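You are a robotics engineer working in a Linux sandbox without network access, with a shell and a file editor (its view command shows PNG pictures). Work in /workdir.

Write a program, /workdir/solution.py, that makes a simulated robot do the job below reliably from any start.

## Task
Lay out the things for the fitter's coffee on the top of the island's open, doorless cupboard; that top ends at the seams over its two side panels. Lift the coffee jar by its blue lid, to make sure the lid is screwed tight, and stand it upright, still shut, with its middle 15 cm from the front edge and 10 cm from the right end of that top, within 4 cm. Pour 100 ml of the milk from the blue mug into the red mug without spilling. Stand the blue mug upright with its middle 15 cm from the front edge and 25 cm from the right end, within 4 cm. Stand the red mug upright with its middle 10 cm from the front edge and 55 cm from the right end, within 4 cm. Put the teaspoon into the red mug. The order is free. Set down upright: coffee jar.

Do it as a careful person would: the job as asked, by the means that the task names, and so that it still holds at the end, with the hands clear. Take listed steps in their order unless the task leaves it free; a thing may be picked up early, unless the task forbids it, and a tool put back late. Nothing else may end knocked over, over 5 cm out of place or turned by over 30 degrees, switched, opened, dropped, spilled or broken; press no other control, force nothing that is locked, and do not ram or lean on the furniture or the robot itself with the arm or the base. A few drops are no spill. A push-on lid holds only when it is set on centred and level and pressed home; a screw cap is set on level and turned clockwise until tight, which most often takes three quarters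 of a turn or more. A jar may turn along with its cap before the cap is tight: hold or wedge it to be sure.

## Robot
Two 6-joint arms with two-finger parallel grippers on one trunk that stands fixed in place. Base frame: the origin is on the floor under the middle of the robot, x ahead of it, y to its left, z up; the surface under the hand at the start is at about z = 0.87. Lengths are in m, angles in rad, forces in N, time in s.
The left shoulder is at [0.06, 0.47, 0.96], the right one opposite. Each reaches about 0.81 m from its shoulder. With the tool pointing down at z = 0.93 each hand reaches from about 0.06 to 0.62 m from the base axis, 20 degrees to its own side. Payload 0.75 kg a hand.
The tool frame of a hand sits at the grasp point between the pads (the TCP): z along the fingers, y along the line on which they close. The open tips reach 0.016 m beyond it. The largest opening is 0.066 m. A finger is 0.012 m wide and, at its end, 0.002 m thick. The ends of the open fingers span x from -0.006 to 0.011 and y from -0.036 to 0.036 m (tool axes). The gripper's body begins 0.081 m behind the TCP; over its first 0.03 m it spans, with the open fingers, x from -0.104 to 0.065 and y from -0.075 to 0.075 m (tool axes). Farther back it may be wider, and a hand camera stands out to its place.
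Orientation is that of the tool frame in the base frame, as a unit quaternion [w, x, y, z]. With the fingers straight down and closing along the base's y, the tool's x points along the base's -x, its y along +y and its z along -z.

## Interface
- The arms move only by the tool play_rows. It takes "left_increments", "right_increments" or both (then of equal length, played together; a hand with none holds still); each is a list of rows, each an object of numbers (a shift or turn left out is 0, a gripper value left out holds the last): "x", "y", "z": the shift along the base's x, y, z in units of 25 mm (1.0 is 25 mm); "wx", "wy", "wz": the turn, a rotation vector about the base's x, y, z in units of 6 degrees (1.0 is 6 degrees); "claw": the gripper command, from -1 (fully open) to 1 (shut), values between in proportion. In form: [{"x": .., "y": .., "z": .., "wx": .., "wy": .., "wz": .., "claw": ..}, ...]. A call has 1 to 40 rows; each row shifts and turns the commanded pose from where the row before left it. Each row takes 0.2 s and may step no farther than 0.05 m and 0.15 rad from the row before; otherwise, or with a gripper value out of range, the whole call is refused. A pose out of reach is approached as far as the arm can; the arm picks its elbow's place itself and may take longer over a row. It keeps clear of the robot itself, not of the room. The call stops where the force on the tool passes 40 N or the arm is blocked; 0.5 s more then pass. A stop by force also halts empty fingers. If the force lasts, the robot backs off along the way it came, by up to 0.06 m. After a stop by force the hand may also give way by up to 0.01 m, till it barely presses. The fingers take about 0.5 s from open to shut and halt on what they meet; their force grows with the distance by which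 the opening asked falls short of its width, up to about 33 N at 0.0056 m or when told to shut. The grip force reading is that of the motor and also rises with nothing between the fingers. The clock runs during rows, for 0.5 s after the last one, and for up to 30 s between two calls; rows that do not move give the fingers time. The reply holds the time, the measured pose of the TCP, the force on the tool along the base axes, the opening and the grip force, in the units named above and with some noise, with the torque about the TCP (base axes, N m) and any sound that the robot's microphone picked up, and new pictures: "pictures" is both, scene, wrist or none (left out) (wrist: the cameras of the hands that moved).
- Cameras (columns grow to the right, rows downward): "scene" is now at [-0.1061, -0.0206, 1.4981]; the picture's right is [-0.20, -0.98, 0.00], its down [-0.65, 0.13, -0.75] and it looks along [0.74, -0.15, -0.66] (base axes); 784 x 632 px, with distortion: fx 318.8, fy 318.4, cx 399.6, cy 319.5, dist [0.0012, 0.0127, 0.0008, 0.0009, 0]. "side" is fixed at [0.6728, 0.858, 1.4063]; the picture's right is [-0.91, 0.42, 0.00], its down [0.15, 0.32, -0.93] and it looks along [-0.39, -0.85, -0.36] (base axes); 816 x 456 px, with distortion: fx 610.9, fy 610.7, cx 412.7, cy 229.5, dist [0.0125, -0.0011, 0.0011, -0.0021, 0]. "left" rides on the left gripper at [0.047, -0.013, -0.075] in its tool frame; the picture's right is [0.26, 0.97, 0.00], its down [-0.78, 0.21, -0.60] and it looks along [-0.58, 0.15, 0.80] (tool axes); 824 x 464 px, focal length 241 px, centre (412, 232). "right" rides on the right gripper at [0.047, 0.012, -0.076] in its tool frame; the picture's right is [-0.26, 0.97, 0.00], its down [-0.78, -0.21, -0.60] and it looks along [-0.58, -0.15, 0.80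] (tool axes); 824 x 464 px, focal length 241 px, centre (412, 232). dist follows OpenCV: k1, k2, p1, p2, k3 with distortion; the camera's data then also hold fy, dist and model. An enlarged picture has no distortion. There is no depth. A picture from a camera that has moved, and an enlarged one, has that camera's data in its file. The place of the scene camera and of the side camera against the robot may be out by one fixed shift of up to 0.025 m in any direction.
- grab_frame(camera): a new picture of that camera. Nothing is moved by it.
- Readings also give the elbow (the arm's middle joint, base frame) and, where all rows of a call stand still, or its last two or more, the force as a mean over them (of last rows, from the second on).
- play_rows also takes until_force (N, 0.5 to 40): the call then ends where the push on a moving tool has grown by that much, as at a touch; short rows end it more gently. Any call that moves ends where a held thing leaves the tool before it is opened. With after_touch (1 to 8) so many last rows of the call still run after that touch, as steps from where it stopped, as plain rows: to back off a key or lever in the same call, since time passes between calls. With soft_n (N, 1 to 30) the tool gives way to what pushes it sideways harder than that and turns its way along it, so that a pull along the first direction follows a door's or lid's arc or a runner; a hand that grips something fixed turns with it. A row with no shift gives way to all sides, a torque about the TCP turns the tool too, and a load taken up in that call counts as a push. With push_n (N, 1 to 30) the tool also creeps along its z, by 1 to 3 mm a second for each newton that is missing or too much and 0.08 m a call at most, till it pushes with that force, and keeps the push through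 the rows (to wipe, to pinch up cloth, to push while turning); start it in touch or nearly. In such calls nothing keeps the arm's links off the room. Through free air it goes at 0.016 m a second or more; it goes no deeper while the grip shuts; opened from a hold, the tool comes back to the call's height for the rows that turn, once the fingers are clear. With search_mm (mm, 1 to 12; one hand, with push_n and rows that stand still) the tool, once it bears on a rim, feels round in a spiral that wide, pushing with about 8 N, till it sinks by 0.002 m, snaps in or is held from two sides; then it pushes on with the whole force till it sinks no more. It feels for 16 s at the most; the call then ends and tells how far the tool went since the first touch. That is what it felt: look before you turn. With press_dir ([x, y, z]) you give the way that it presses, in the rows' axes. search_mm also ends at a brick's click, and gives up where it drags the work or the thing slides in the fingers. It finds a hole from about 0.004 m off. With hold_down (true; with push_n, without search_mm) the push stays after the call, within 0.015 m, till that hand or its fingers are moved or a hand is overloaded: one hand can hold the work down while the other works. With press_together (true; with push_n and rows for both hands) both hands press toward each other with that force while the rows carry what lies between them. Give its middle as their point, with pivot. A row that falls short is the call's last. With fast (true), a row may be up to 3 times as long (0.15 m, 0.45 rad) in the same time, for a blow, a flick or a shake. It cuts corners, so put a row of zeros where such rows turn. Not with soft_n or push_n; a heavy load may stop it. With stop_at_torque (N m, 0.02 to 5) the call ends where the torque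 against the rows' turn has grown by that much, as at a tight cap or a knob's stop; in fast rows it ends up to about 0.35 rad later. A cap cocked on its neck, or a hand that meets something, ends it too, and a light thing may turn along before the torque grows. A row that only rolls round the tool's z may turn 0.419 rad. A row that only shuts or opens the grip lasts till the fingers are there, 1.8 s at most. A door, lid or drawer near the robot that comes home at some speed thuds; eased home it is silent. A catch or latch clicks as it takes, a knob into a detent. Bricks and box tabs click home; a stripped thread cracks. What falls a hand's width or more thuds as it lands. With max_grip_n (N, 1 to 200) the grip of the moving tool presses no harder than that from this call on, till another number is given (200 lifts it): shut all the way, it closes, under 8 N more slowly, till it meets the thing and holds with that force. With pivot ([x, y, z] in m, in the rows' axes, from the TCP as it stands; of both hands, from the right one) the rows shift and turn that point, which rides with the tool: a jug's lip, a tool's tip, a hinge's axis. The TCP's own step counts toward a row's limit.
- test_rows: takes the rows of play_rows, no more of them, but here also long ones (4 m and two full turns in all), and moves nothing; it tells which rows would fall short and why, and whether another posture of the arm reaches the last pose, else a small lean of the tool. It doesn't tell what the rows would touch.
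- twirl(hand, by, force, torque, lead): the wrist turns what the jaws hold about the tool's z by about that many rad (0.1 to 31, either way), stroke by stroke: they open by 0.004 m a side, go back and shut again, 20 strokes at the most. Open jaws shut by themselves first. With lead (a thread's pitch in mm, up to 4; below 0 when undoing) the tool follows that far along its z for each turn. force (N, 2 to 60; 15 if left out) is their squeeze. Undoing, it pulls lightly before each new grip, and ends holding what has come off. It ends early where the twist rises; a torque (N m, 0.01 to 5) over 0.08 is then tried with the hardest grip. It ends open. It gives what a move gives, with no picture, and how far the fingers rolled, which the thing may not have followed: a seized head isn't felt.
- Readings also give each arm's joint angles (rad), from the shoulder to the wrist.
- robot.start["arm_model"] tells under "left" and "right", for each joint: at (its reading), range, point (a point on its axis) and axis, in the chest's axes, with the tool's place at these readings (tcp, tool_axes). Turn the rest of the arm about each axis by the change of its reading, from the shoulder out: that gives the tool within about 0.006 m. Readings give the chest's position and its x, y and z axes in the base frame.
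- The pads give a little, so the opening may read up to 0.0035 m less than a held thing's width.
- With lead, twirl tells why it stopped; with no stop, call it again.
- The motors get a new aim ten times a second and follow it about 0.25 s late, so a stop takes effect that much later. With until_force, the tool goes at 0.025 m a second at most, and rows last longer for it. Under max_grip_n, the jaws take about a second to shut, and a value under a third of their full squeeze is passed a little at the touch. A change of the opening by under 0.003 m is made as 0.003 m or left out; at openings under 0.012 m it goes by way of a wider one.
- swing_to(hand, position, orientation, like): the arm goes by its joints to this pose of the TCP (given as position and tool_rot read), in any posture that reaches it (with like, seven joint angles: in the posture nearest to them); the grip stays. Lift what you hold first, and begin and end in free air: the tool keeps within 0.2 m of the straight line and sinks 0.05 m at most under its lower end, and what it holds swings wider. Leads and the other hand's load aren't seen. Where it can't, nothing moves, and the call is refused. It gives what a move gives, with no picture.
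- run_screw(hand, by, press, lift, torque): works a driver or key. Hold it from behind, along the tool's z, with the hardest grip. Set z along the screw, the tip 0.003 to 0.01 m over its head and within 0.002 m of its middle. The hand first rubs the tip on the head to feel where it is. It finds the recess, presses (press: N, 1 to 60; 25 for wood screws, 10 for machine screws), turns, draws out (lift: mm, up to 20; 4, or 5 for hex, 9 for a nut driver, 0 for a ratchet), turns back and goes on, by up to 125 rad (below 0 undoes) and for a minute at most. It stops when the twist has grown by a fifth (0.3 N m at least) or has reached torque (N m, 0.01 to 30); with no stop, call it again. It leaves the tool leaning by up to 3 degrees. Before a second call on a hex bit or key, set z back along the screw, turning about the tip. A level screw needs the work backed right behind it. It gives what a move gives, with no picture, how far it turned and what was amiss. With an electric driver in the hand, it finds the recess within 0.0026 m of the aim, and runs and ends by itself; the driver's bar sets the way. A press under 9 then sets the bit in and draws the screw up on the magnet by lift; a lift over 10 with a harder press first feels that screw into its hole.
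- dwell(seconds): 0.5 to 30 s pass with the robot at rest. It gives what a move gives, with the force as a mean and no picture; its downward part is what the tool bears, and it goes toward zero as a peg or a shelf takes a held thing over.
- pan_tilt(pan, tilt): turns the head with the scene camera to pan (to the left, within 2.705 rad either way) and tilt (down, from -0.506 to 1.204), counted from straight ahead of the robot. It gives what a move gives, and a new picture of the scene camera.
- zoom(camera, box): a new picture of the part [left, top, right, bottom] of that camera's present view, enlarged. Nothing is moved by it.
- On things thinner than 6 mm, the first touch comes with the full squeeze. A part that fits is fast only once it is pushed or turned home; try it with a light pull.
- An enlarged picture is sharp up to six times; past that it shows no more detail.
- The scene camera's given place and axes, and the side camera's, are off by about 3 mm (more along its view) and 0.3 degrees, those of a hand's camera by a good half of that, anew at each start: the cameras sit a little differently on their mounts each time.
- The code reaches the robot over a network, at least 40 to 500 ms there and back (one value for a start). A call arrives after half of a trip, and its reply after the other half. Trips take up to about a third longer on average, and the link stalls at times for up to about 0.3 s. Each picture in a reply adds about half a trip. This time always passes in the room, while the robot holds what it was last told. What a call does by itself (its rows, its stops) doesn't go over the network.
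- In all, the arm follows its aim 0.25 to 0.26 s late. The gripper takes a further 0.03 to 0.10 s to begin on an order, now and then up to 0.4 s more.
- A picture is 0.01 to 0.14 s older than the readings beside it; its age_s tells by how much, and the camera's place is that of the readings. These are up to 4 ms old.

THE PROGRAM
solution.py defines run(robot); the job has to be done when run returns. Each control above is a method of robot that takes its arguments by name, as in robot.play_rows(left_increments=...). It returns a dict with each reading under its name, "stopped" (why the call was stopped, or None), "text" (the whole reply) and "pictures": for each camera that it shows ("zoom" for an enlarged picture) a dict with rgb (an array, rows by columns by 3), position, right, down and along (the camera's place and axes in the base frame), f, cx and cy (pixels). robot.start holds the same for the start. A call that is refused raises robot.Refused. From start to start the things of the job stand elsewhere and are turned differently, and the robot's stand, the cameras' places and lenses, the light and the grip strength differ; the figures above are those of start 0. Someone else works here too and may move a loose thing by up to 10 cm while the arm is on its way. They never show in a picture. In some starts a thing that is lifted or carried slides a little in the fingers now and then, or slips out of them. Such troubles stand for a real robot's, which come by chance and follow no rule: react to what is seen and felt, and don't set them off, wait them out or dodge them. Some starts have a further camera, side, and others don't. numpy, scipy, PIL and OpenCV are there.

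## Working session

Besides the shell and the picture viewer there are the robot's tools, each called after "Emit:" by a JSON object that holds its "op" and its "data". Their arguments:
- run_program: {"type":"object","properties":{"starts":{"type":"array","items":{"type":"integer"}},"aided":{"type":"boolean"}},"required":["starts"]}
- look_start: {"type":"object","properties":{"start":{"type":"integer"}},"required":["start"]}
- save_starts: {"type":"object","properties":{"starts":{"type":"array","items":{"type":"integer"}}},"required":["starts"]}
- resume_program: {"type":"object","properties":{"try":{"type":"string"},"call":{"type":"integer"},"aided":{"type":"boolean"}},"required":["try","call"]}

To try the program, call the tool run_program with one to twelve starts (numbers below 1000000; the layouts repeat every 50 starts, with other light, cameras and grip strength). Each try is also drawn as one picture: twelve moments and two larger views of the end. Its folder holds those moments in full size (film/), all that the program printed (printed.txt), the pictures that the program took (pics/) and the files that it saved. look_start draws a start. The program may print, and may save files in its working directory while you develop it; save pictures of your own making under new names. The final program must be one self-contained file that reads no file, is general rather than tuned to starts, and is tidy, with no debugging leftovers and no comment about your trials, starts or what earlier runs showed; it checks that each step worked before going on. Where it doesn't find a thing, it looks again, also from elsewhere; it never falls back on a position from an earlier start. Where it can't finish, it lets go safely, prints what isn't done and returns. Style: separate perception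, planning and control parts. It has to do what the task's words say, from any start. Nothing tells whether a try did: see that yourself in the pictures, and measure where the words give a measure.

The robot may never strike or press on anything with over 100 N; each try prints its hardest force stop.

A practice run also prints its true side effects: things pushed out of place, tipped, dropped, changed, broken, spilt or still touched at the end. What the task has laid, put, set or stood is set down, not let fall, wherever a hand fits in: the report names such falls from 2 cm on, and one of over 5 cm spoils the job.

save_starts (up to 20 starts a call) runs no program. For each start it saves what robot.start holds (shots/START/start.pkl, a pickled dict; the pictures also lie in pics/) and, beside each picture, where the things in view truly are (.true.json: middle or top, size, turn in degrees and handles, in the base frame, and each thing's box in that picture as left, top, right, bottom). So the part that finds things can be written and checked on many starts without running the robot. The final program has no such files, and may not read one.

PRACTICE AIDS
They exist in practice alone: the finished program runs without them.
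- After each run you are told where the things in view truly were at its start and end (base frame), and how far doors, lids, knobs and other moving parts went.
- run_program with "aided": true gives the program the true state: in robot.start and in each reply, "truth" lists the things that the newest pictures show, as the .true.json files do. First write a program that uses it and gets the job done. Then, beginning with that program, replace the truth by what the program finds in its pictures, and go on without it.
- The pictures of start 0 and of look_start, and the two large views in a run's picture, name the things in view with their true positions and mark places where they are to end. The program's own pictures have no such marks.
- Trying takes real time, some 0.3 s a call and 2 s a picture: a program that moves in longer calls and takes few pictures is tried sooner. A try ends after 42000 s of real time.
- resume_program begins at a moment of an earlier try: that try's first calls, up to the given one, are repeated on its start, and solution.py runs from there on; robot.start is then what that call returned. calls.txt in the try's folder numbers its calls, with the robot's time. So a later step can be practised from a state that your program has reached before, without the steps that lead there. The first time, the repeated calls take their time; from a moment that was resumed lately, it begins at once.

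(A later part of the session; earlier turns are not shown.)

```bash
cd /workdir; ls; ls runs | tail -20; wc -l dev/src/*
```

```text
__pycache__
dev
m0.png
m1.png
mk.sh
pics
runs
shots
solution.py
start0
tab.py
v.png
v2.png
011_start1
012_start1
013_start1
014_start1
014_start2
015_start0
015_start5
015_start9
016_start0
016_start5
016_start9
017_start0
017_start3
017_start4
017_start6
018_start6
019_start4
019_start6
019_start7
019_start8
   222 dev/src/a_head.py
   462 dev/src/b_see.py
   564 dev/src/c_plan.py
   167 dev/src/d_arm.py
   483 dev/src/e_job.py
   111 dev/src/z_debug.py
     1 dev/src/z_rec.py
    10 dev/src/z_spill.py
    18 dev/src/z_spill2.py
  2038 total
```

```bash
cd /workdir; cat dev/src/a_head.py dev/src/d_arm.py
```

```text
"""Lay out the fitter's coffee: jar, two mugs, 100 ml of milk and a teaspoon.

The program looks at the top, plans the next open step, carries it out and looks again,
until a last look shows everything in its place.

Lengths are in m, angles in rad, volumes in ml. A pose is a 4 x 4 matrix in the base frame.
A thing's pose has its origin in the middle of its foot, z up its axis and x toward a mug's
handle or the spoon's bowl.
"""
import functools
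import itertools
from dataclasses import dataclass, field, replace

import cv2
import numpy as np
from scipy import ndimage, optimize, spatial
from scipy.spatial.transform import Rotation

# ======================================================================================
# Geometry
# ======================================================================================

X, Y, Z = np.eye(3)
deg = np.radians


def unit(v):
    v = np.asarray(v, float)
    return v / np.linalg.norm(v, axis=-1, keepdims=True)


def norm(v):
    return np.linalg.norm(v, axis=-1)


def wrap(angle):
    return (angle + np.pi) % (2 * np.pi) - np.pi


def xyz(x, y, z):
    return np.stack(np.broadcast_arrays(x, y, z), -1).astype(float)


def spin(vector):
    """Rotation matrices of rotation vectors."""
    vector = np.asarray(vector, float)
    return Rotation.from_rotvec(vector.reshape(-1, 3)).as_matrix().reshape(vector.shape + (3,))


def about(axis, angle):
    return spin(np.multiply.outer(angle, axis))


def pose(position=(0, 0, 0), axes=np.eye(3)):
    position, axes = np.asarray(position, float), np.asarray(axes, float)
    matrix = np.zeros(np.broadcast_shapes(position.shape[:-1], axes.shape[:-2]) + (4, 4))
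    matrix[..., :3, :3], matrix[..., :3, 3], matrix[..., 3, 3] = axes, position, 1
    return matrix


def place(p):
    return p[..., :3, 3]


def axes_of(p):
    return p[..., :3, :3]


def heading(p):
    return np.arctan2(p[..., 1, 0], p[..., 0, 0])


def tilt_of(p):
    return np.arccos(np.clip(p[..., 2, 2], -1, 1))


def shifted(p, by):
    return pose(place(p) + by, axes_of(p))


def turned(p, rotation, centre):
    return pose(centre + (rotation @ (place(p) - centre)[..., None])[..., 0], rotation @ axes_of(p))


def carried(p, points):
    """Points given in the frame of p, in the frame that p is given in."""
    return np.asarray(points, float) @ np.swapaxes(axes_of(p), -1, -2) + (
        place(p) if p.ndim == 2 else place(p)[..., None, :])


def turn_between(a, b):
    return Rotation.from_matrix(axes_of(b) @ np.swapaxes(axes_of(a), -1, -2)).as_rotvec()


def swing(a, b):
    """The shortest rotation that takes direction a to direction b."""
    normal = np.cross(a, b)
    return spin(normal / (norm(normal) + 1e-12) * np.arctan2(norm(normal), np.dot(a, b)))


def line(a, b, step=0.02, turn=0.1):
    """Evenly spaced poses from a (left out) to b."""
    shift, rotation = place(b) - place(a), turn_between(a, b)
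    count = max(1, int(np.ceil(max(norm(shift) / step, norm(rotation) / turn))))
    share = np.arange(1, count + 1)[:, None] / count
    return pose(place(a) + share * shift, spin(share * rotation) @ axes_of(a))


def circle(radius, height, angles=np.linspace(0, 2 * np.pi, 96, endpoint=False)):
    return xyz(radius * np.cos(angles), radius * np.sin(angles), height)


def grid(xs, ys, z=0.0):
    return xyz(np.asarray(xs)[:, None], np.asarray(ys)[None, :], z)


# ======================================================================================
# The job and its things
# ======================================================================================

TABLE = 0.87
TOP_DEPTH, TOP_WIDTH, PANEL = 0.28, 0.65, 0.018
JAR, BLUE, RED, SPOON = "coffee jar", "blue mug", "red mug", "teaspoon"
STANDING = "teaspoon in the red mug"  # its pose is that of the mug, with x toward the spoon's handle
MUGS = (BLUE, RED)
GOALS = {JAR: (0.15, 0.10), BLUE: (0.15, 0.25), RED: (0.10, 0.55)}  # from front edge, right end
MILK = 100.0

MUG_HEIGHT, MUG_RADIUS, MUG_WALL = 0.0955, 0.0398, 0.0038
MUG_FLOOR = 0.006
LID_FOOT, LID_TOP = 0.140, 0.166
HANDLE = np.array([[0.048, 0, 0.078], [0.057, 0, 0.078], [0.066, 0, 0.071], [0.071, 0, 0.058],
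                   [0.067, 0, 0.043], [0.058, 0, 0.033], [0.048, 0, 0.028]])
# Along the spoon: distance from its middle, half width, height.
SPOON_LINES = np.array([[-0.070, 0.0020, 0.003], [-0.066, 0.0044, 0.003], [-0.045, 0.0044, 0.007],
                        [-0.015, 0.0031, 0.012], [0.005, 0.0021, 0.012], [0.021, 0.0021, 0.009],
                        [0.027, 0.0085, 0.008], [0.035, 0.0130, 0.008], [0.045, 0.0145, 0.008],
                        [0.055, 0.0128, 0.008], [0.064, 0.0085, 0.008], [0.070, 0.0025, 0.008]])


def rounded(radius, height, size, start, end):
    return [(radius + size * np.cos(a), height + size * np.sin(a))
            for a in deg(np.linspace(start, end, 4))]


@dataclass(frozen=True)
class Kind:
    """What is known of a thing before it is seen."""
    mass: float
    posts: list             # upright cylinders that contain it: x, radius, height
    colour: str = None      # of the round part by which it is found
    profile: list = None    # of that part: radius, height
    lip: tuple = None       # the ring where the colour ends at a mug's mouth


MUG_PROFILE = (rounded(0.0326, 0.0052, 0.0052, -90, 0)
               + rounded(MUG_RADIUS - 0.002, MUG_HEIGHT - 0.002, 0.002, 0, 90))
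MUG_POSTS = [(0, 0.040, MUG_HEIGHT), (0.048, 0.012, 0.086), (0.066, 0.012, 0.084)]
KINDS = {
    JAR: Kind(0.45, [(0, 0.040, 0.135), (0, 0.033, LID_TOP)], "blue",
              [(0.0327, LID_FOOT)] + rounded(0.0297, LID_TOP - 0.0024, 0.0024, 0, 90)),
    BLUE: Kind(0.42, MUG_POSTS, "blue", MUG_PROFILE, (0.0382, 0.0951)),
    RED: Kind(0.32, MUG_POSTS, "red", MUG_PROFILE, (0.0362, 0.0945)),
    SPOON: Kind(0.03, [(x, 0.007, 0.012) for x in (-0.063, -0.042, -0.021, 0, 0.02)]
                + [(0.037, 0.015, 0.012), (0.055, 0.015, 0.012)]),
    STANDING: Kind(0.03, [(0.032, 0.015, 0.125), (0.048, 0.015, 0.138)]),
}


def middle_of(name):
    """A thing's middle in its own frame; a mug's is drawn a little toward its handle."""
    return 0.0095 * X * (name in MUGS)


def bore(height):
    """A mug's inner radius at that height."""
    return MUG_RADIUS - MUG_WALL - 0.021 * (MUG_HEIGHT - height)


def mug_holds(level, tilt=0.0):
    """The milk in a tilted mug whose surface meets the low side of the wall at that height."""
    heights = np.linspace(MUG_FLOOR, level, 200)
    radius = bore(heights)
    dry = np.clip((bore(level) - (level - heights) / max(np.tan(tilt), 1e-6)) / radius, -1, 1)
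    areas = radius ** 2 * (np.arccos(dry) - dry * np.sqrt(1 - dry ** 2))
    return 1e6 * areas.mean() * max(level - MUG_FLOOR, 0)


def brim_tilt(volume):
    """The tilt at which that much milk just reaches the lip."""
    tilts = deg(np.arange(90, 0, -1.0))
    return np.interp(volume, [mug_holds(MUG_HEIGHT, t) for t in tilts], tilts)


@dataclass
class World:
    """The top (origin at its front right corner, x to the back, y to the left) and the things."""
    top: np.ndarray
    things: dict = field(default_factory=dict)

    def goal(self, name):
        return carried(self.top, GOALS[name] + (0,))

    def miss(self, name):
        return norm((carried(self.things[name], middle_of(name)) - self.goal(name))[:2])

    def on_top(self, points):
        return carried(np.linalg.inv(self.top), points)

    def without(self, *names):
        names += (STANDING,) * (RED in names)
        return World(self.top, {n: p for n, p in self.things.items() if n not in names})


class Trouble(Exception):
    """A step did not work out; it may be tried again after a new look."""


class Slip(Trouble):
    """The held thing slid in the fingers or out of them."""


# ======================================================================================
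# Control
# ======================================================================================

SHIFT_UNIT, TURN_UNIT = 0.025, deg(6)
GRIP_WIDTHS = {JAR: (0.059, 0.0655), BLUE: (0.0015, 0.012), RED: (0.0015, 0.012), SPOON: (0.0015, 0.012)}
JOINT_STIFFNESS = np.array([43, 265, 227, 78, 37, 10.4])


class Arm:
    """Moves one arm, allowing for its soft joints and their friction, and works its camera."""

    def __init__(self, robot, side):
        self.robot, self.side, self.limb = robot, side, Limb(side)
        self.hand = Hand(self.limb)
        self.note(robot.start)
        self.command = self.q - np.mean(self.slack(self.q), 0)
        view = View(robot.start["pictures"][side])
        self.mount = find_mount(view, np.linalg.inv(self.read) @ view.camera)

    def note(self, reply):
        w, x, y, z = reply[self.side + "_tool_rot"]
        self.read = pose(reply[self.side + "_position"], Rotation.from_quat([x, y, z, w]).as_matrix())
        self.q = self.limb.inverse(self.read)[0]
        self.width = reply[self.side + "_grip_width"]

    @property
    def tool(self):
        return self.limb.as_true(self.read)

    @property
    def load(self):
        return self.hand.thing_at(self.tool)

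    def grips(self):
        """Whether the fingers stand as wide as the thing that they should hold."""
        least, most = GRIP_WIDTHS[self.hand.name]
        return least < self.width < most

    def slack(self, q):
        """The least and the most by which each joint comes to rest beyond its command."""
        tools = self.limb.forward(np.vstack([q, q + 1e-4 * np.eye(6)]))[1]
        weight = 9.8 * KINDS[self.hand.name].mass if self.hand.holding else 0
        sag = weight * (tools[0, 2, 3] - tools[1:, 2, 3]) / 1e-4 / JOINT_STIFFNESS
        reach = norm((place(tools[0]) - HAND * tools[0, :3, 2] - self.limb.shoulder)[:2])
        return (np.array([-3, -1, -3, -3, -3, -3]) * 1e-3 + np.minimum(1.6 * sag, 0.3 * sag),
                np.array([3, 80 * reach, 16, 3, 3, 3]) * 1e-3 + np.maximum(1.6 * sag, 0.3 * sag))

    def play(self, rows):
        for first in range(0, len(rows), 40):
            try:
                reply = self.robot.play_rows(**{self.side + "_increments": rows[first:first + 40]})
            except self.robot.Refused as refusal:
                reply = {**self.robot.dwell(seconds=0.5), "stopped": refusal}
            self.note(reply)
            if reply["stopped"]:
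                self.command = self.q - np.mean(self.slack(self.q), 0)
                if self.hand.holding and not self.grips():
                    raise Slip(f"the {self.hand.name} slipped out of the fingers")
                raise Trouble(f"the {self.side} arm stopped: {reply['stopped']}")

    def send(self, commands, opening=None):
        """Play joint commands, the first of which is the present one."""
        corners, rows = self.limb.forward(np.array(commands))[1], []
        for start, end in zip(corners, corners[1:]):
            stages = np.concatenate([start[None], line(start, end, 0.048, 0.145)])
            steps = np.c_[np.diff(place(stages), axis=0) / SHIFT_UNIT, turn_between(stages[:-1], stages[1:]) / TURN_UNIT]
            rows += [dict(zip(("x", "y", "z", "wx", "wy", "wz"), map(float, step))) for step in steps]
        if opening is not None:
            rows[0]["claw"] = 1 - opening / 0.033
        self.command = commands[-1]
        self.play(rows)

    def follow(self, path, opening=None):
        """Each joint's command leads by its slack on the side toward which it moves."""
        low, high = self.slack(self.q)
        beyond = np.clip(self.q - self.command, low, high)
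        commands, share, passed = [self.q - beyond], (beyond - low) / (high - low), self.q
        for q in self.limb.joints(path):
            moves = abs(q - passed) > 0.001
            share, passed = np.where(moves, q < passed, share), np.where(moves, q, passed)
            low, high = self.slack(q)
            commands.append(q - low - share * (high - low))
        self.send(commands, opening)

    def move(self, target, step=0.01, within=None, opening=None):
        """Go straight to a pose, and make up for what is missed till the tool is that near along its axes."""
        self.follow(line(self.tool, target, step, 0.08), opening)
        for _ in range(0 if within is None else 4):
            before = place(self.tool)
            if norm((before - place(target)) @ axes_of(target) / within) < 1:
                break
            self.follow(target[None])
            if norm(place(self.tool) - place(target)) > 0.007 and norm(place(self.tool) - before) < 0.002:
                raise Trouble(f"the {self.side} hand is held up")

    def touch_down(self, expected):
        """Lower the tool till it stays behind its command, then ease the push; it should touch that far down."""
        start, height, way = self.limb.forward(self.command)[1], place(self.read)[2], 0.0

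        def command_down_to(depth):
            stages = line(shifted(start, -way * Z), shifted(start, -depth * Z), 0.003)
            self.send([self.command, *self.limb.inverse(stages)[0]])
            return depth

        for stage in (max(expected, 0) + 0.004,) + (0.003,) * 7:
            way = command_down_to(way + stage)
            gone = height - place(self.read)[2]
            if way - gone > 0.005:
                command_down_to(gone + 0.003)
                return
        raise Trouble("nothing was felt under the hand")

    def relax(self):
        """Take the push off the tool, so that it doesn't jump when the fingers move."""
        self.send([self.command, self.q - np.mean(self.slack(self.q), 0)])

    def set_fingers(self, opening):
        self.play([{"claw": 1 - opening / 0.033}, {}, {}])

    def look(self, points):
        """An enlarged picture from the hand's camera of these points."""
        whole = View(self.robot.start["pictures"][self.side])
        whole.camera = self.tool @ self.mount
        view = View(self.robot.zoom(camera=self.side, box=whole.box(points))["pictures"]["zoom"])
        view.camera = whole.camera
        finger = FINGER + (self.width / 2 - 0.0331) * Y
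        for side in (1, -1):
            view.hide(carried(self.tool, finger * (1, side, 1)), 0.001 * view.scale(place(self.tool)))
        return view

    def hide_in(self, view):
        """Mark what the arm and its load cover in a picture from the head."""
        elbow = self.limb.forward(self.q)[0] - self.limb.offset
        wrist = place(self.tool) - HAND * self.tool[:3, 2]
        for *centre, radius in np.vstack([replace(self.hand, holding=False).sweeps(self.tool[None]),
                                          balls(np.linspace(elbow, self.limb.shoulder, 6), 0.055),
                                          balls(np.linspace(elbow, (elbow + wrist) / 2, 4), 0.062)]):
            if (centre - place(view.camera)) @ view.camera[:3, 2] > 0.05:
                pixel = tuple(int(v) for v in view.project(centre))
                cv2.circle(view.hidden, pixel, int((radius + 0.008) * view.scale(centre)), 1, -1)
        if self.hand.holding:
            view.hide(around(self.hand.name, self.load, 0.01))

    def correct(self, seen, known):
        """What the hand found at the first pose truly is at the second."""
        self.limb.learn(self.read, known @ np.linalg.inv(seen) @ self.tool)


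class Head:
    """Works the scene camera."""

    def __init__(self, robot):
        self.robot, self.too_high, self.whole = robot, 0.0, None

    def aim(self, pan, tilt):
        self.whole = self.view_of(self.robot.pan_tilt(pan=pan, tilt=tilt)["pictures"]["scene"])

    def look(self, points):
        return self.view_of(self.robot.zoom(camera="scene", box=self.whole.box(points))["pictures"]["zoom"])

    def view_of(self, picture):
        view = View(picture)
        view.camera = shifted(view.camera, -self.too_high * Z)
        return view
```

```bash
cd /workdir; cat dev/src/e_job.py
```

```text
# ======================================================================================
# The job
# ======================================================================================

HEAD_POSES = [(-0.1, 0.88), (-0.35, 0.8), (0.15, 0.95)]
GOOD_FIT = {JAR: 0.55, BLUE: 0.42, RED: 0.38, SPOON: 0.28}
PLACE_TOLERANCE, MILK_TOLERANCE = 0.019, 8.0
TILT_ALLOWANCE = deg(3.0)  # milk stands a little higher than the lip before it runs


def headed(name, p):
    """A frame in the middle of a thing's upper face that leaves out the turn about its axis."""
    return pose(carried(p, head_of(name)), swing(Z, p[:3, 2]))


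def on_table(p):
    return pose(place(p) * (1, 1, 0) + TABLE * Z, about(Z, heading(p)))


class Job:
    def __init__(self, robot):
        self.head = Head(robot)
        self.arms = {side: Arm(robot, side) for side in ("left", "right")}
        self.limbs = [arm.limb for arm in self.arms.values()]
        self.world, self.handles, self.jar_lifted = None, {}, False
        self.dipped, self.spoon_in_red = False, None  # the latter in the red mug's frame
        self.all_milk, self.in_blue, self.in_red = None, None, 0.0
        self.pours, self.gauged = 0, False

    def note(self, name, p):
        self.world.things[name] = p
        if name == RED and self.spoon_in_red is not None:
            self.world.things[STANDING] = p @ self.spoon_in_red

    # ---- Looking from the head -------------------------------------------------------

    def overview(self):
        view = self.head.look(carried(self.world.top, np.vstack(
            [grid((-0.05, TOP_DEPTH + 0.02), (-0.04, TOP_WIDTH + 0.04), z).reshape(-1, 3) for z in (0, 0.12)])))
        for arm in self.arms.values():
            arm.hide_in(view)
        return view

    def find_the_top(self):
        """Find the top, and the scene camera's true height from the things that stand on it."""
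        feet = grid(np.arange(0.15, 0.68, 0.007), np.arange(-0.55, 0.42, 0.007), TABLE).reshape(-1, 3)
        for pan, tilt in HEAD_POSES:
            self.head.aim(pan, tilt)
            view = self.head.look(grid((0.17, 0.66), (-0.58, 0.42), TABLE))
            fits = {n: best_fit(view, KINDS[n], search_round(view, KINDS[n], feet), 0.002, 0.03) for n in GOALS}
            errors = [place(p)[2] - TABLE for n, (p, fit) in fits.items() if fit > GOOD_FIT[n]]
            error = np.median(errors) if errors else 0.0
            self.head.too_high += error
            view.camera = shifted(view.camera, -error * Z)
            top = find_top(view)
            if top is not None:
                self.world = World(top)
                return
        raise Trouble("the cupboard's top was not found")

    def spot(self, view, name, exact=True):
        """Where this picture shows the thing standing or lying on the top, or None."""
        world, old = self.world, self.world.things.get(name)
        if name == SPOON:
            p, fit = find_spoon(view, world, old, 0.008) if old is not None else (None, 0)
            if fit < GOOD_FIT[SPOON] + 0.05:
                p, fit = find_spoon(view, world)
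                hidden = [view.shows(view.project(carried(q, SPOON_LINES * (1, 0, 1)))).mean() < 0.9
                          for q in (p, p if old is None else old)]
                fit = 0 if hidden[0] else fit - 0.15 * hidden[1]
        else:
            feet = carried(world.top, grid(np.arange(0, TOP_DEPTH + 0.02, 0.006),
                                           np.arange(-0.05, TOP_WIDTH + 0.06, 0.006)).reshape(-1, 3))
            p, fit = best_fit(view, KINDS[name], search_round(view, KINDS[name], feet),
                              *((0.002, 0.001) if exact else (0.05, 0.02)))
        others = world.without(name, SPOON, STANDING).things.values()
        if fit < GOOD_FIT[name] or any(norm(place(p) - place(other)) < 0.04 for other in others):
            return None
        p = on_table(p)
        if name in MUGS:
            votes = handle_votes(view, name, p)
            if old is not None and norm(place(old) - place(p)) < 0.02:
                votes += 2 * np.cos(deg(np.arange(0, 360, 5.0)) - heading(old))
            self.handles[name], p = votes, with_handle(p, votes)
        return p

    def loose_things(self):
        taken = [arm.hand.name for arm in self.arms.values() if arm.hand.holding]
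        taken += [SPOON] * (self.spoon_in_red is not None)
        return [name for name in (JAR, BLUE, RED, SPOON) if name not in taken]

    def views(self):
        """The usual view; then, for what that doesn't show, with the head turned and from the hands."""
        yield self.overview(), True
        for pan, tilt in HEAD_POSES[1:] + HEAD_POSES[:1]:
            self.head.aim(pan, tilt)
            yield self.overview(), True
        for arm, across in ((self.arms["left"], 0.50), (self.arms["right"], 0.18)):
            middle = carried(self.world.top, (TOP_DEPTH / 2, across, 0))
            self.travel(arm, arm.limb.overlooking(middle, 0, 0.27))
            view = arm.look(middle + grid((-0.15, 0.15), (-0.22, 0.22)))
            self.rest(arm)
            yield view, False

    def survey(self):
        """With the arms at rest, find everything anew."""
        missing = self.loose_things()
        for view, exact in self.views():
            for name in list(missing):
                p = self.spot(view, name, exact)
                if p is not None:
                    self.note(name, p)
                    missing.remove(name)
            if not missing:
                break
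        self.world = self.world.without(*missing)

    def glance(self):
        """While an arm is at work, note what can be seen, and tell whether anything has been moved."""
        view, moved = self.overview(), False
        for name in self.loose_things():
            p, old = self.spot(view, name), self.world.things.get(name)
            if p is not None and old is not None and norm(place(p) - place(old)) > 0.012:
                self.note(name, p)
                moved = True
        return moved

    def locate_load(self, arm, view=None):
        """See where the held thing truly is, and so the hand; tell whether it could be seen."""
        name, expected = arm.hand.name, arm.load
        if name == SPOON:
            return False
        view = view or self.head.look(around(name, expected, 0.04))
        seen, fit = fit_round(view, KINDS[name], expected, 0.06, 0.01)
        if fit < GOOD_FIT[name] + 0.05 or norm(place(seen) - place(expected)) > 0.03:
            return False
        arm.correct(expected, seen)
        return True

    # ---- Looking from the hand -------------------------------------------------------

    def sight(self, arm, name, within):
        """Find a thing with the hand's camera, and learn from it where the hand truly is."""
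        known, kind = self.world.things[name], KINDS[name]
        view = arm.look(around(name, known, within + 0.005))
        if name == SPOON:
            seen, fit = find_spoon(view, self.world, known, within)
        else:
            seen, fit = best_fit(view, kind, search_near(view, kind, known, within), 0.06, 0.02)
        # Full fingers leave only a narrow gap to look through.
        if fit < GOOD_FIT[name] * (0.6 if arm.hand.holding else 1) or tilt_of(seen) > deg(12):
            raise Trouble(f"the {name} is not where it was seen")
        shift = carried(seen, head_of(name)) - carried(known, head_of(name))
        if abs(shift[2]) > 0.022 or norm(shift) > 0.02 and arm.limb.sighted and not arm.hand.holding:
            arm.limb.sighted = False
            raise Trouble(f"the {name} may have been moved")
        if name == SPOON:
            self.note(name, pose(place(known), axes_of(seen)))
        elif name in MUGS and not arm.hand.holding:
            self.note(name, with_handle(known, self.handles[name] + handle_votes(view, name, seen)))
        arm.correct(headed(name, seen), headed(name, known))
        if not arm.hand.holding:
            arm.limb.sighted = True
            for limb in self.limbs:
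                if limb is arm.limb or not limb.sighted:
                    limb.offset = limb.usual_offset = arm.limb.offset
        return view, seen

    def check_hold(self, arm):
        """Make sure that the thing is still in the fingers, and see how it sits there now."""
        name = arm.hand.name
        if not arm.grips():
            raise Slip(f"the {name} is not in the fingers")
        if name != SPOON:
            view = arm.look(around(name, arm.load, 0.01))
            seen, fit = fit_round(view, KINDS[name], arm.load, 0.1, 0.02)
            if fit < 0.8 * GOOD_FIT[name]:
                raise Slip(f"the {name} doesn't sit in the fingers as it should")
            arm.hand = replace(arm.hand, grip=np.linalg.inv(seen) @ arm.tool)

    def look_into(self, name):
        """Close views into a standing mug, from the head and from the nearer hand, each with the mug's pose."""
        known = self.world.things[name]
        view = self.head.look(around(name, known, 0.02))
        from_head = view, fit_round(view, KINDS[name], known, 0.003, 0.003)[0]
        arm = min(self.arms.values(), key=lambda a: a.limb.distance(place(known)))
        self.travel(arm, arm.limb.overlooking(place(known), 0.07, 0.21))
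        from_hand = self.sight(arm, name, 0.035)
        self.rest(arm)
        return from_head, from_hand

    # ---- Handling --------------------------------------------------------------------

    def travel(self, arm, target, opening=None):
        path = self.world and plan_travel(arm.hand, arm.tool, target, self.world, TIGHT)
        if path is None:
            path = list(travel_paths(arm.limb, arm.tool, target))[0 if place(arm.tool)[2] > TABLE + 0.22 else 3]
        arm.follow(path[1:], opening)

    def rest(self, arm):
        arm.hand = Hand(arm.limb)
        if norm(place(arm.read) - place(arm.limb.rest)) > 0.02:
            self.travel(arm, arm.limb.as_true(arm.limb.rest), 0.066)
        arm.limb.offset = arm.limb.usual_offset

    def reach_for(self, arm, plan):
        """Hover over the thing and make sure that the plan still holds."""
        name = plan.hand.name
        arm.follow(plan.approach[1:])
        if self.glance():
            raise Trouble("something was moved")
        self.sight(arm, name, 0.035)
        tool = self.world.things[name] @ plan.hand.grip
        if not np.isfinite(stop_cost(plan.hand, tool[None], self.world, TIGHT)[0]):
            raise Trouble(f"the {name} has to be taken in another way")

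    def straddle_lid(self, arm, tool):
        """The lid is nearly as wide as the jaws open: they go down beside it and advance by sight."""
        back = unit(tool[:3, 0] * (1, 1, 0))
        arm.move(shifted(backed_off(JAR, tool), 0.024 * back), within=0.002)
        self.sight(arm, JAR, 0.012)
        for short in (0.024, 0.015, 0.008, 0):
            arm.move(shifted(tool, short * back), 0.005, within=(0.003, 0.0008, 0.004))
            self.sight(arm, JAR, 0.012)
        if norm(place(arm.tool) - place(tool)) > 0.008:
            raise Trouble("the lid is not between the fingers")

    def lower_fingers(self, arm, name, grip):
        """Bring the fingers down over a mug's wall, or to the top on both sides of the spoon."""
        arm.move(backed_off(name, self.world.things[name] @ grip), within=0.002, opening=OPENING[name])
        self.sight(arm, name, 0.012)
        tool = self.world.things[name] @ grip
        if name == SPOON:
            arm.move(shifted(tool, 0.024 * Z), 0.006, within=0.002)
            arm.move(shifted(tool, 0.012 * Z), 0.004)
            arm.touch_down(place(arm.tool)[2] - place(tool)[2])
        else:
            arm.move(tool, 0.007, within=0.002)

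    def grasp(self, arm, hand):
        name = hand.name
        arm.hand = replace(hand, holding=False)
        if name == JAR:
            self.straddle_lid(arm, self.world.things[name] @ hand.grip)
        else:
            self.lower_fingers(arm, name, hand.grip)
        arm.set_fingers(0)
        if not arm.grips():
            raise Trouble(f"the fingers missed the {name}")
        arm.hand, self.world = hand, self.world.without(name)
        arm.move(shifted(arm.tool, LIFT * Z), 0.005)
        self.check_hold(arm)

    def carry(self, arm, errand_in):
        """Take the held thing to where the errand is done, and give the plan that was followed."""
        for _ in range(4):
            plan = plan_errand([(0, arm.hand, arm.tool)], errand_in(self.world), self.world, TIGHT)
            if plan is None:
                break
            arm.follow(plan.carry[1:])
            self.check_hold(arm)
            if not self.glance():
                return plan
        raise Trouble(f"there is no clear way for the {arm.hand.name}")

    def set_down(self, arm, end):
        self.locate_load(arm)
        end = pose(place(end), about(Z, heading(arm.load)))
        arm.move(shifted(end, 0.009 * Z) @ arm.hand.grip, 0.006)
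        arm.touch_down(place(arm.load)[2] - TABLE)
        self.note(arm.hand.name, end)
        self.let_go(arm)

    def let_go(self, arm):
        name = arm.hand.name
        arm.hand = replace(arm.hand, holding=False)
        arm.relax()
        arm.set_fingers(OPENING[name])
        arm.move(backed_off(name, arm.tool, 0.045), 0.007)
        self.rest(arm)

    def lift_jar(self, arm):
        """Raise the jar well clear of the top, hanging by its lid."""
        low = arm.tool
        arm.move(shifted(low, 0.06 * Z))
        self.check_hold(arm)
        self.jar_lifted = True
        arm.move(low)

    # ---- Milk and spoon --------------------------------------------------------------

    def milk_in(self, name):
        """The milk in a standing mug, or None where its line isn't plain."""
        from_head, from_hand = self.look_into(name)
        found = (milk_level_from_afar(*from_head), milk_level_from_above(*from_hand))
        levels = [level for level, plainness in found if plainness > 0.35]
        if not levels:
            return None
        return mug_holds(np.mean(levels) if np.ptp(levels) < 0.003 else levels[-1])

    def gauge(self):
        """Measure the milk. What was poured shows in the tilt reached and in the levels of both mugs."""
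        blue = self.milk_in(BLUE)
        if not self.pours:
            self.all_milk, self.in_blue = blue, blue or 1.7 * MILK
        else:
            gone = self.all_milk and blue and self.all_milk - blue
            estimates = [amount for amount in (self.milk_in(RED), gone) if amount is not None]
            self.in_red = np.median(estimates + [self.in_red] * bool(self.all_milk or not estimates))
            self.all_milk = self.all_milk or self.in_blue + self.in_red
            self.in_blue = self.all_milk - self.in_red
        self.gauged = True

    def line_up(self, arm, errand, direction):
        """Bring the blue mug's lip over the red one, with both in one picture."""
        for _ in range(4):
            known = self.world.things[RED]
            view = self.head.look(np.vstack([around(RED, known, 0.03), around(BLUE, arm.load, 0.03)]))
            red, fit = fit_round(view, KINDS[RED], known, 0.003, 0.002)
            if fit < GOOD_FIT[RED] or norm(place(red) - place(known)) > 0.012:
                raise Trouble("the red mug is not where it was seen")
            self.note(RED, pose(place(red), axes_of(known)))
            if not self.locate_load(arm, view):
                raise Trouble("the blue mug can't be seen over the red one")
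            target = pour_poses(arm.hand, self.world.things[RED], direction, errand.ready_tilt)
            if norm(place(target) - place(arm.tool)) < 0.004 and norm(turn_between(arm.tool, target)) < deg(2):
                return
            arm.move(target, 0.006, within=0.002)
        raise Trouble("the blue mug didn't come to rest over the red one")

    def pour(self, arm, errand, direction):
        """Tip the mug till it can hold only what is to stay in it."""
        self.line_up(arm, errand, direction)
        amount = min(MILK - self.in_red, self.in_blue - 3)
        last = min(brim_tilt(self.in_blue - amount) + TILT_ALLOWANCE + deg(self.pours), deg(90))
        count = int((last - errand.ready_tilt) / deg(2)) + 1
        down = np.r_[np.linspace(errand.ready_tilt, last, count + 1)[1:], [last] * 6]
        up = np.r_[np.arange(last - deg(5), deg(35), -deg(5)), [deg(35)] * 4]
        self.in_blue, self.in_red = self.in_blue - amount, self.in_red + amount
        self.pours, self.gauged = self.pours + 1, False
        try:
            arm.follow(pour_poses(arm.hand, self.world.things[RED], direction, down))
        finally:
            arm.follow(pour_poses(arm.hand, self.world.things[RED], direction, up[up < tilt_of(arm.load)]))

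    def after_pouring(self, world):
        """The blue mug goes where the right arm can take it, and out of the spoon's way."""
        dip = SPOON in world.things and plan_take(self.limbs, SPOON, Dip(), world)
        return put_anywhere(BLUE, world, place(world.things[RED]), self.arms["right"].limb,
                            keep_clear=room_needed(dip, world) if dip else None)

    def dip(self, arm, end):
        self.dipped = True
        for within in (0.035, 0.012):
            self.sight(arm, RED, within)
            arm.move(Dip.finish(arm.hand, end, self.world)[0], within=0.002)
        arm.follow(Dip.finish(arm.hand, end, self.world)[1:])
        self.check_hold(arm)
        self.let_go(arm)
        if not self.sees_spoon_in_red():
            raise Trouble("the spoon can't be seen in the red mug")

    def sees_spoon_in_red(self):
        votes = np.mean([standing_spoon_votes(*look) for look in self.look_into(RED)], 0)
        if votes.max() > 0.5:
            red = self.world.things[RED]
            self.spoon_in_red = np.linalg.inv(red) @ with_handle(red, votes)
            self.world = self.world.without(SPOON)
            self.note(RED, red)
        return votes.max() > 0.5

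    # ---- The order of work -----------------------------------------------------------

    def attempt(self, name, errand_in, fixed=()):
        """Do an errand with a thing, or a move that clears the way for it."""
        if any(needed not in self.world.things for needed in (name, *fixed)):
            raise Trouble("a thing can't be found")
        plan = plan_step(self.limbs, name, errand_in, self.world, fixed)
        if plan is None:
            raise Trouble(f"no way was found to handle the {name}")
        try:
            self.carry_out(plan)
        except Trouble as trouble:
            if not isinstance(trouble, Slip):
                plan.hand.limb.failures.append((plan.hand.name, plan.hand.grip))
            raise

    def carry_out(self, plan):
        arm, name, errand = self.arms[plan.hand.limb.side], plan.hand.name, plan.errand
        self.reach_for(arm, plan)
        self.grasp(arm, plan.hand)
        if isinstance(errand, Pour) and place(arm.hand.grip)[2] > place(plan.hand.grip)[2] + 0.008:
            raise Slip("the blue mug has slid too far down in the fingers to be poured from")
        end = self.carry(arm, lambda world: errand).end
        if isinstance(errand, Pour):
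            self.pour(arm, errand, end)
            self.set_down(arm, self.carry(arm, self.after_pouring).end)
        elif isinstance(errand, Dip):
            self.dip(arm, end)
        else:
            if name == JAR and not self.jar_lifted and norm(place(end) - self.world.goal(JAR)) < PLACE_TOLERANCE:
                self.lift_jar(arm)
            self.set_down(arm, end)

    def recover(self, arm):
        """After trouble: set down what is still held, and bring the arm to rest."""
        name = arm.hand.name
        if arm.hand.holding and arm.grips():
            self.glance()
            errand = put_anywhere(name, self.world, place(arm.load), arm.limb)
            plan = plan_errand([(0, arm.hand, arm.tool)], errand, self.world, TIGHT)
            if plan:
                arm.follow(plan.carry[1:])
            self.set_down(arm, plan.end if plan else on_table(arm.load))
        elif name:
            self.let_go(arm)
        else:
            self.rest(arm)

    def make_safe(self):
        for arm in self.arms.values():
            for _ in range(3):
                try:
                    self.recover(arm)
                    break
                except Trouble as trouble:
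                    print(f"While freeing the {arm.side} arm: {trouble}.")

    def stands(self, name):
        return name in self.world.things and self.world.miss(name) < PLACE_TOLERANCE

    def stand(self, name):
        self.attempt(name, functools.partial(put_at_goal, name))

    def pour_milk(self):
        if any(name not in self.world.things for name in MUGS) or self.spoon_in_red is not None:
            raise Trouble("the mugs are not ready")
        if not self.gauged:
            self.gauge()
        else:
            self.attempt(BLUE, lambda world: Pour(max(brim_tilt(self.in_blue) - deg(14), deg(30))), (RED,))

    def put_spoon_in(self):
        may_be_in = RED in self.world.things and (self.dipped or SPOON not in self.world.things)
        if not (may_be_in and self.sees_spoon_in_red()):
            self.attempt(SPOON, lambda world: Dip(), (RED,))

    def steps(self):
        """Each step's words, whether it is done, and how to work on it."""
        return [("lifting the jar and standing it in its place",
                 lambda: self.jar_lifted and self.stands(JAR), lambda: self.stand(JAR)),
                ("standing the red mug in its place", lambda: self.stands(RED), lambda: self.stand(RED)),
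                ("pouring the milk", lambda: self.gauged and self.in_red > MILK - MILK_TOLERANCE, self.pour_milk),
                ("putting the spoon into the red mug", lambda: self.spoon_in_red is not None, self.put_spoon_in),
                ("standing the blue mug in its place", lambda: self.stands(BLUE), lambda: self.stand(BLUE))]

    def work(self):
        self.make_safe()
        self.find_the_top()
        self.survey()
        for _, (words, done, work_on) in itertools.product(range(3), self.steps()):
            troubles = 0
            for _ in range(14):
                if done() or troubles == 4:
                    break
                try:
                    work_on()
                except Trouble as trouble:
                    print(f"While {words}: {trouble}.")
                    troubles += not isinstance(trouble, Slip)
                    self.make_safe()
                self.survey()


def run(robot):
    job = Job(robot)
    try:
        job.work()
    except Trouble as trouble:
        print(f"Giving up: {trouble}.")
        job.make_safe()
    undone = [words for words, done, _ in job.steps() if job.world is None or not done()]
    print("Not done: " + "; ".join(undone) + "." if undone else "The coffee things are laid out.")
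```

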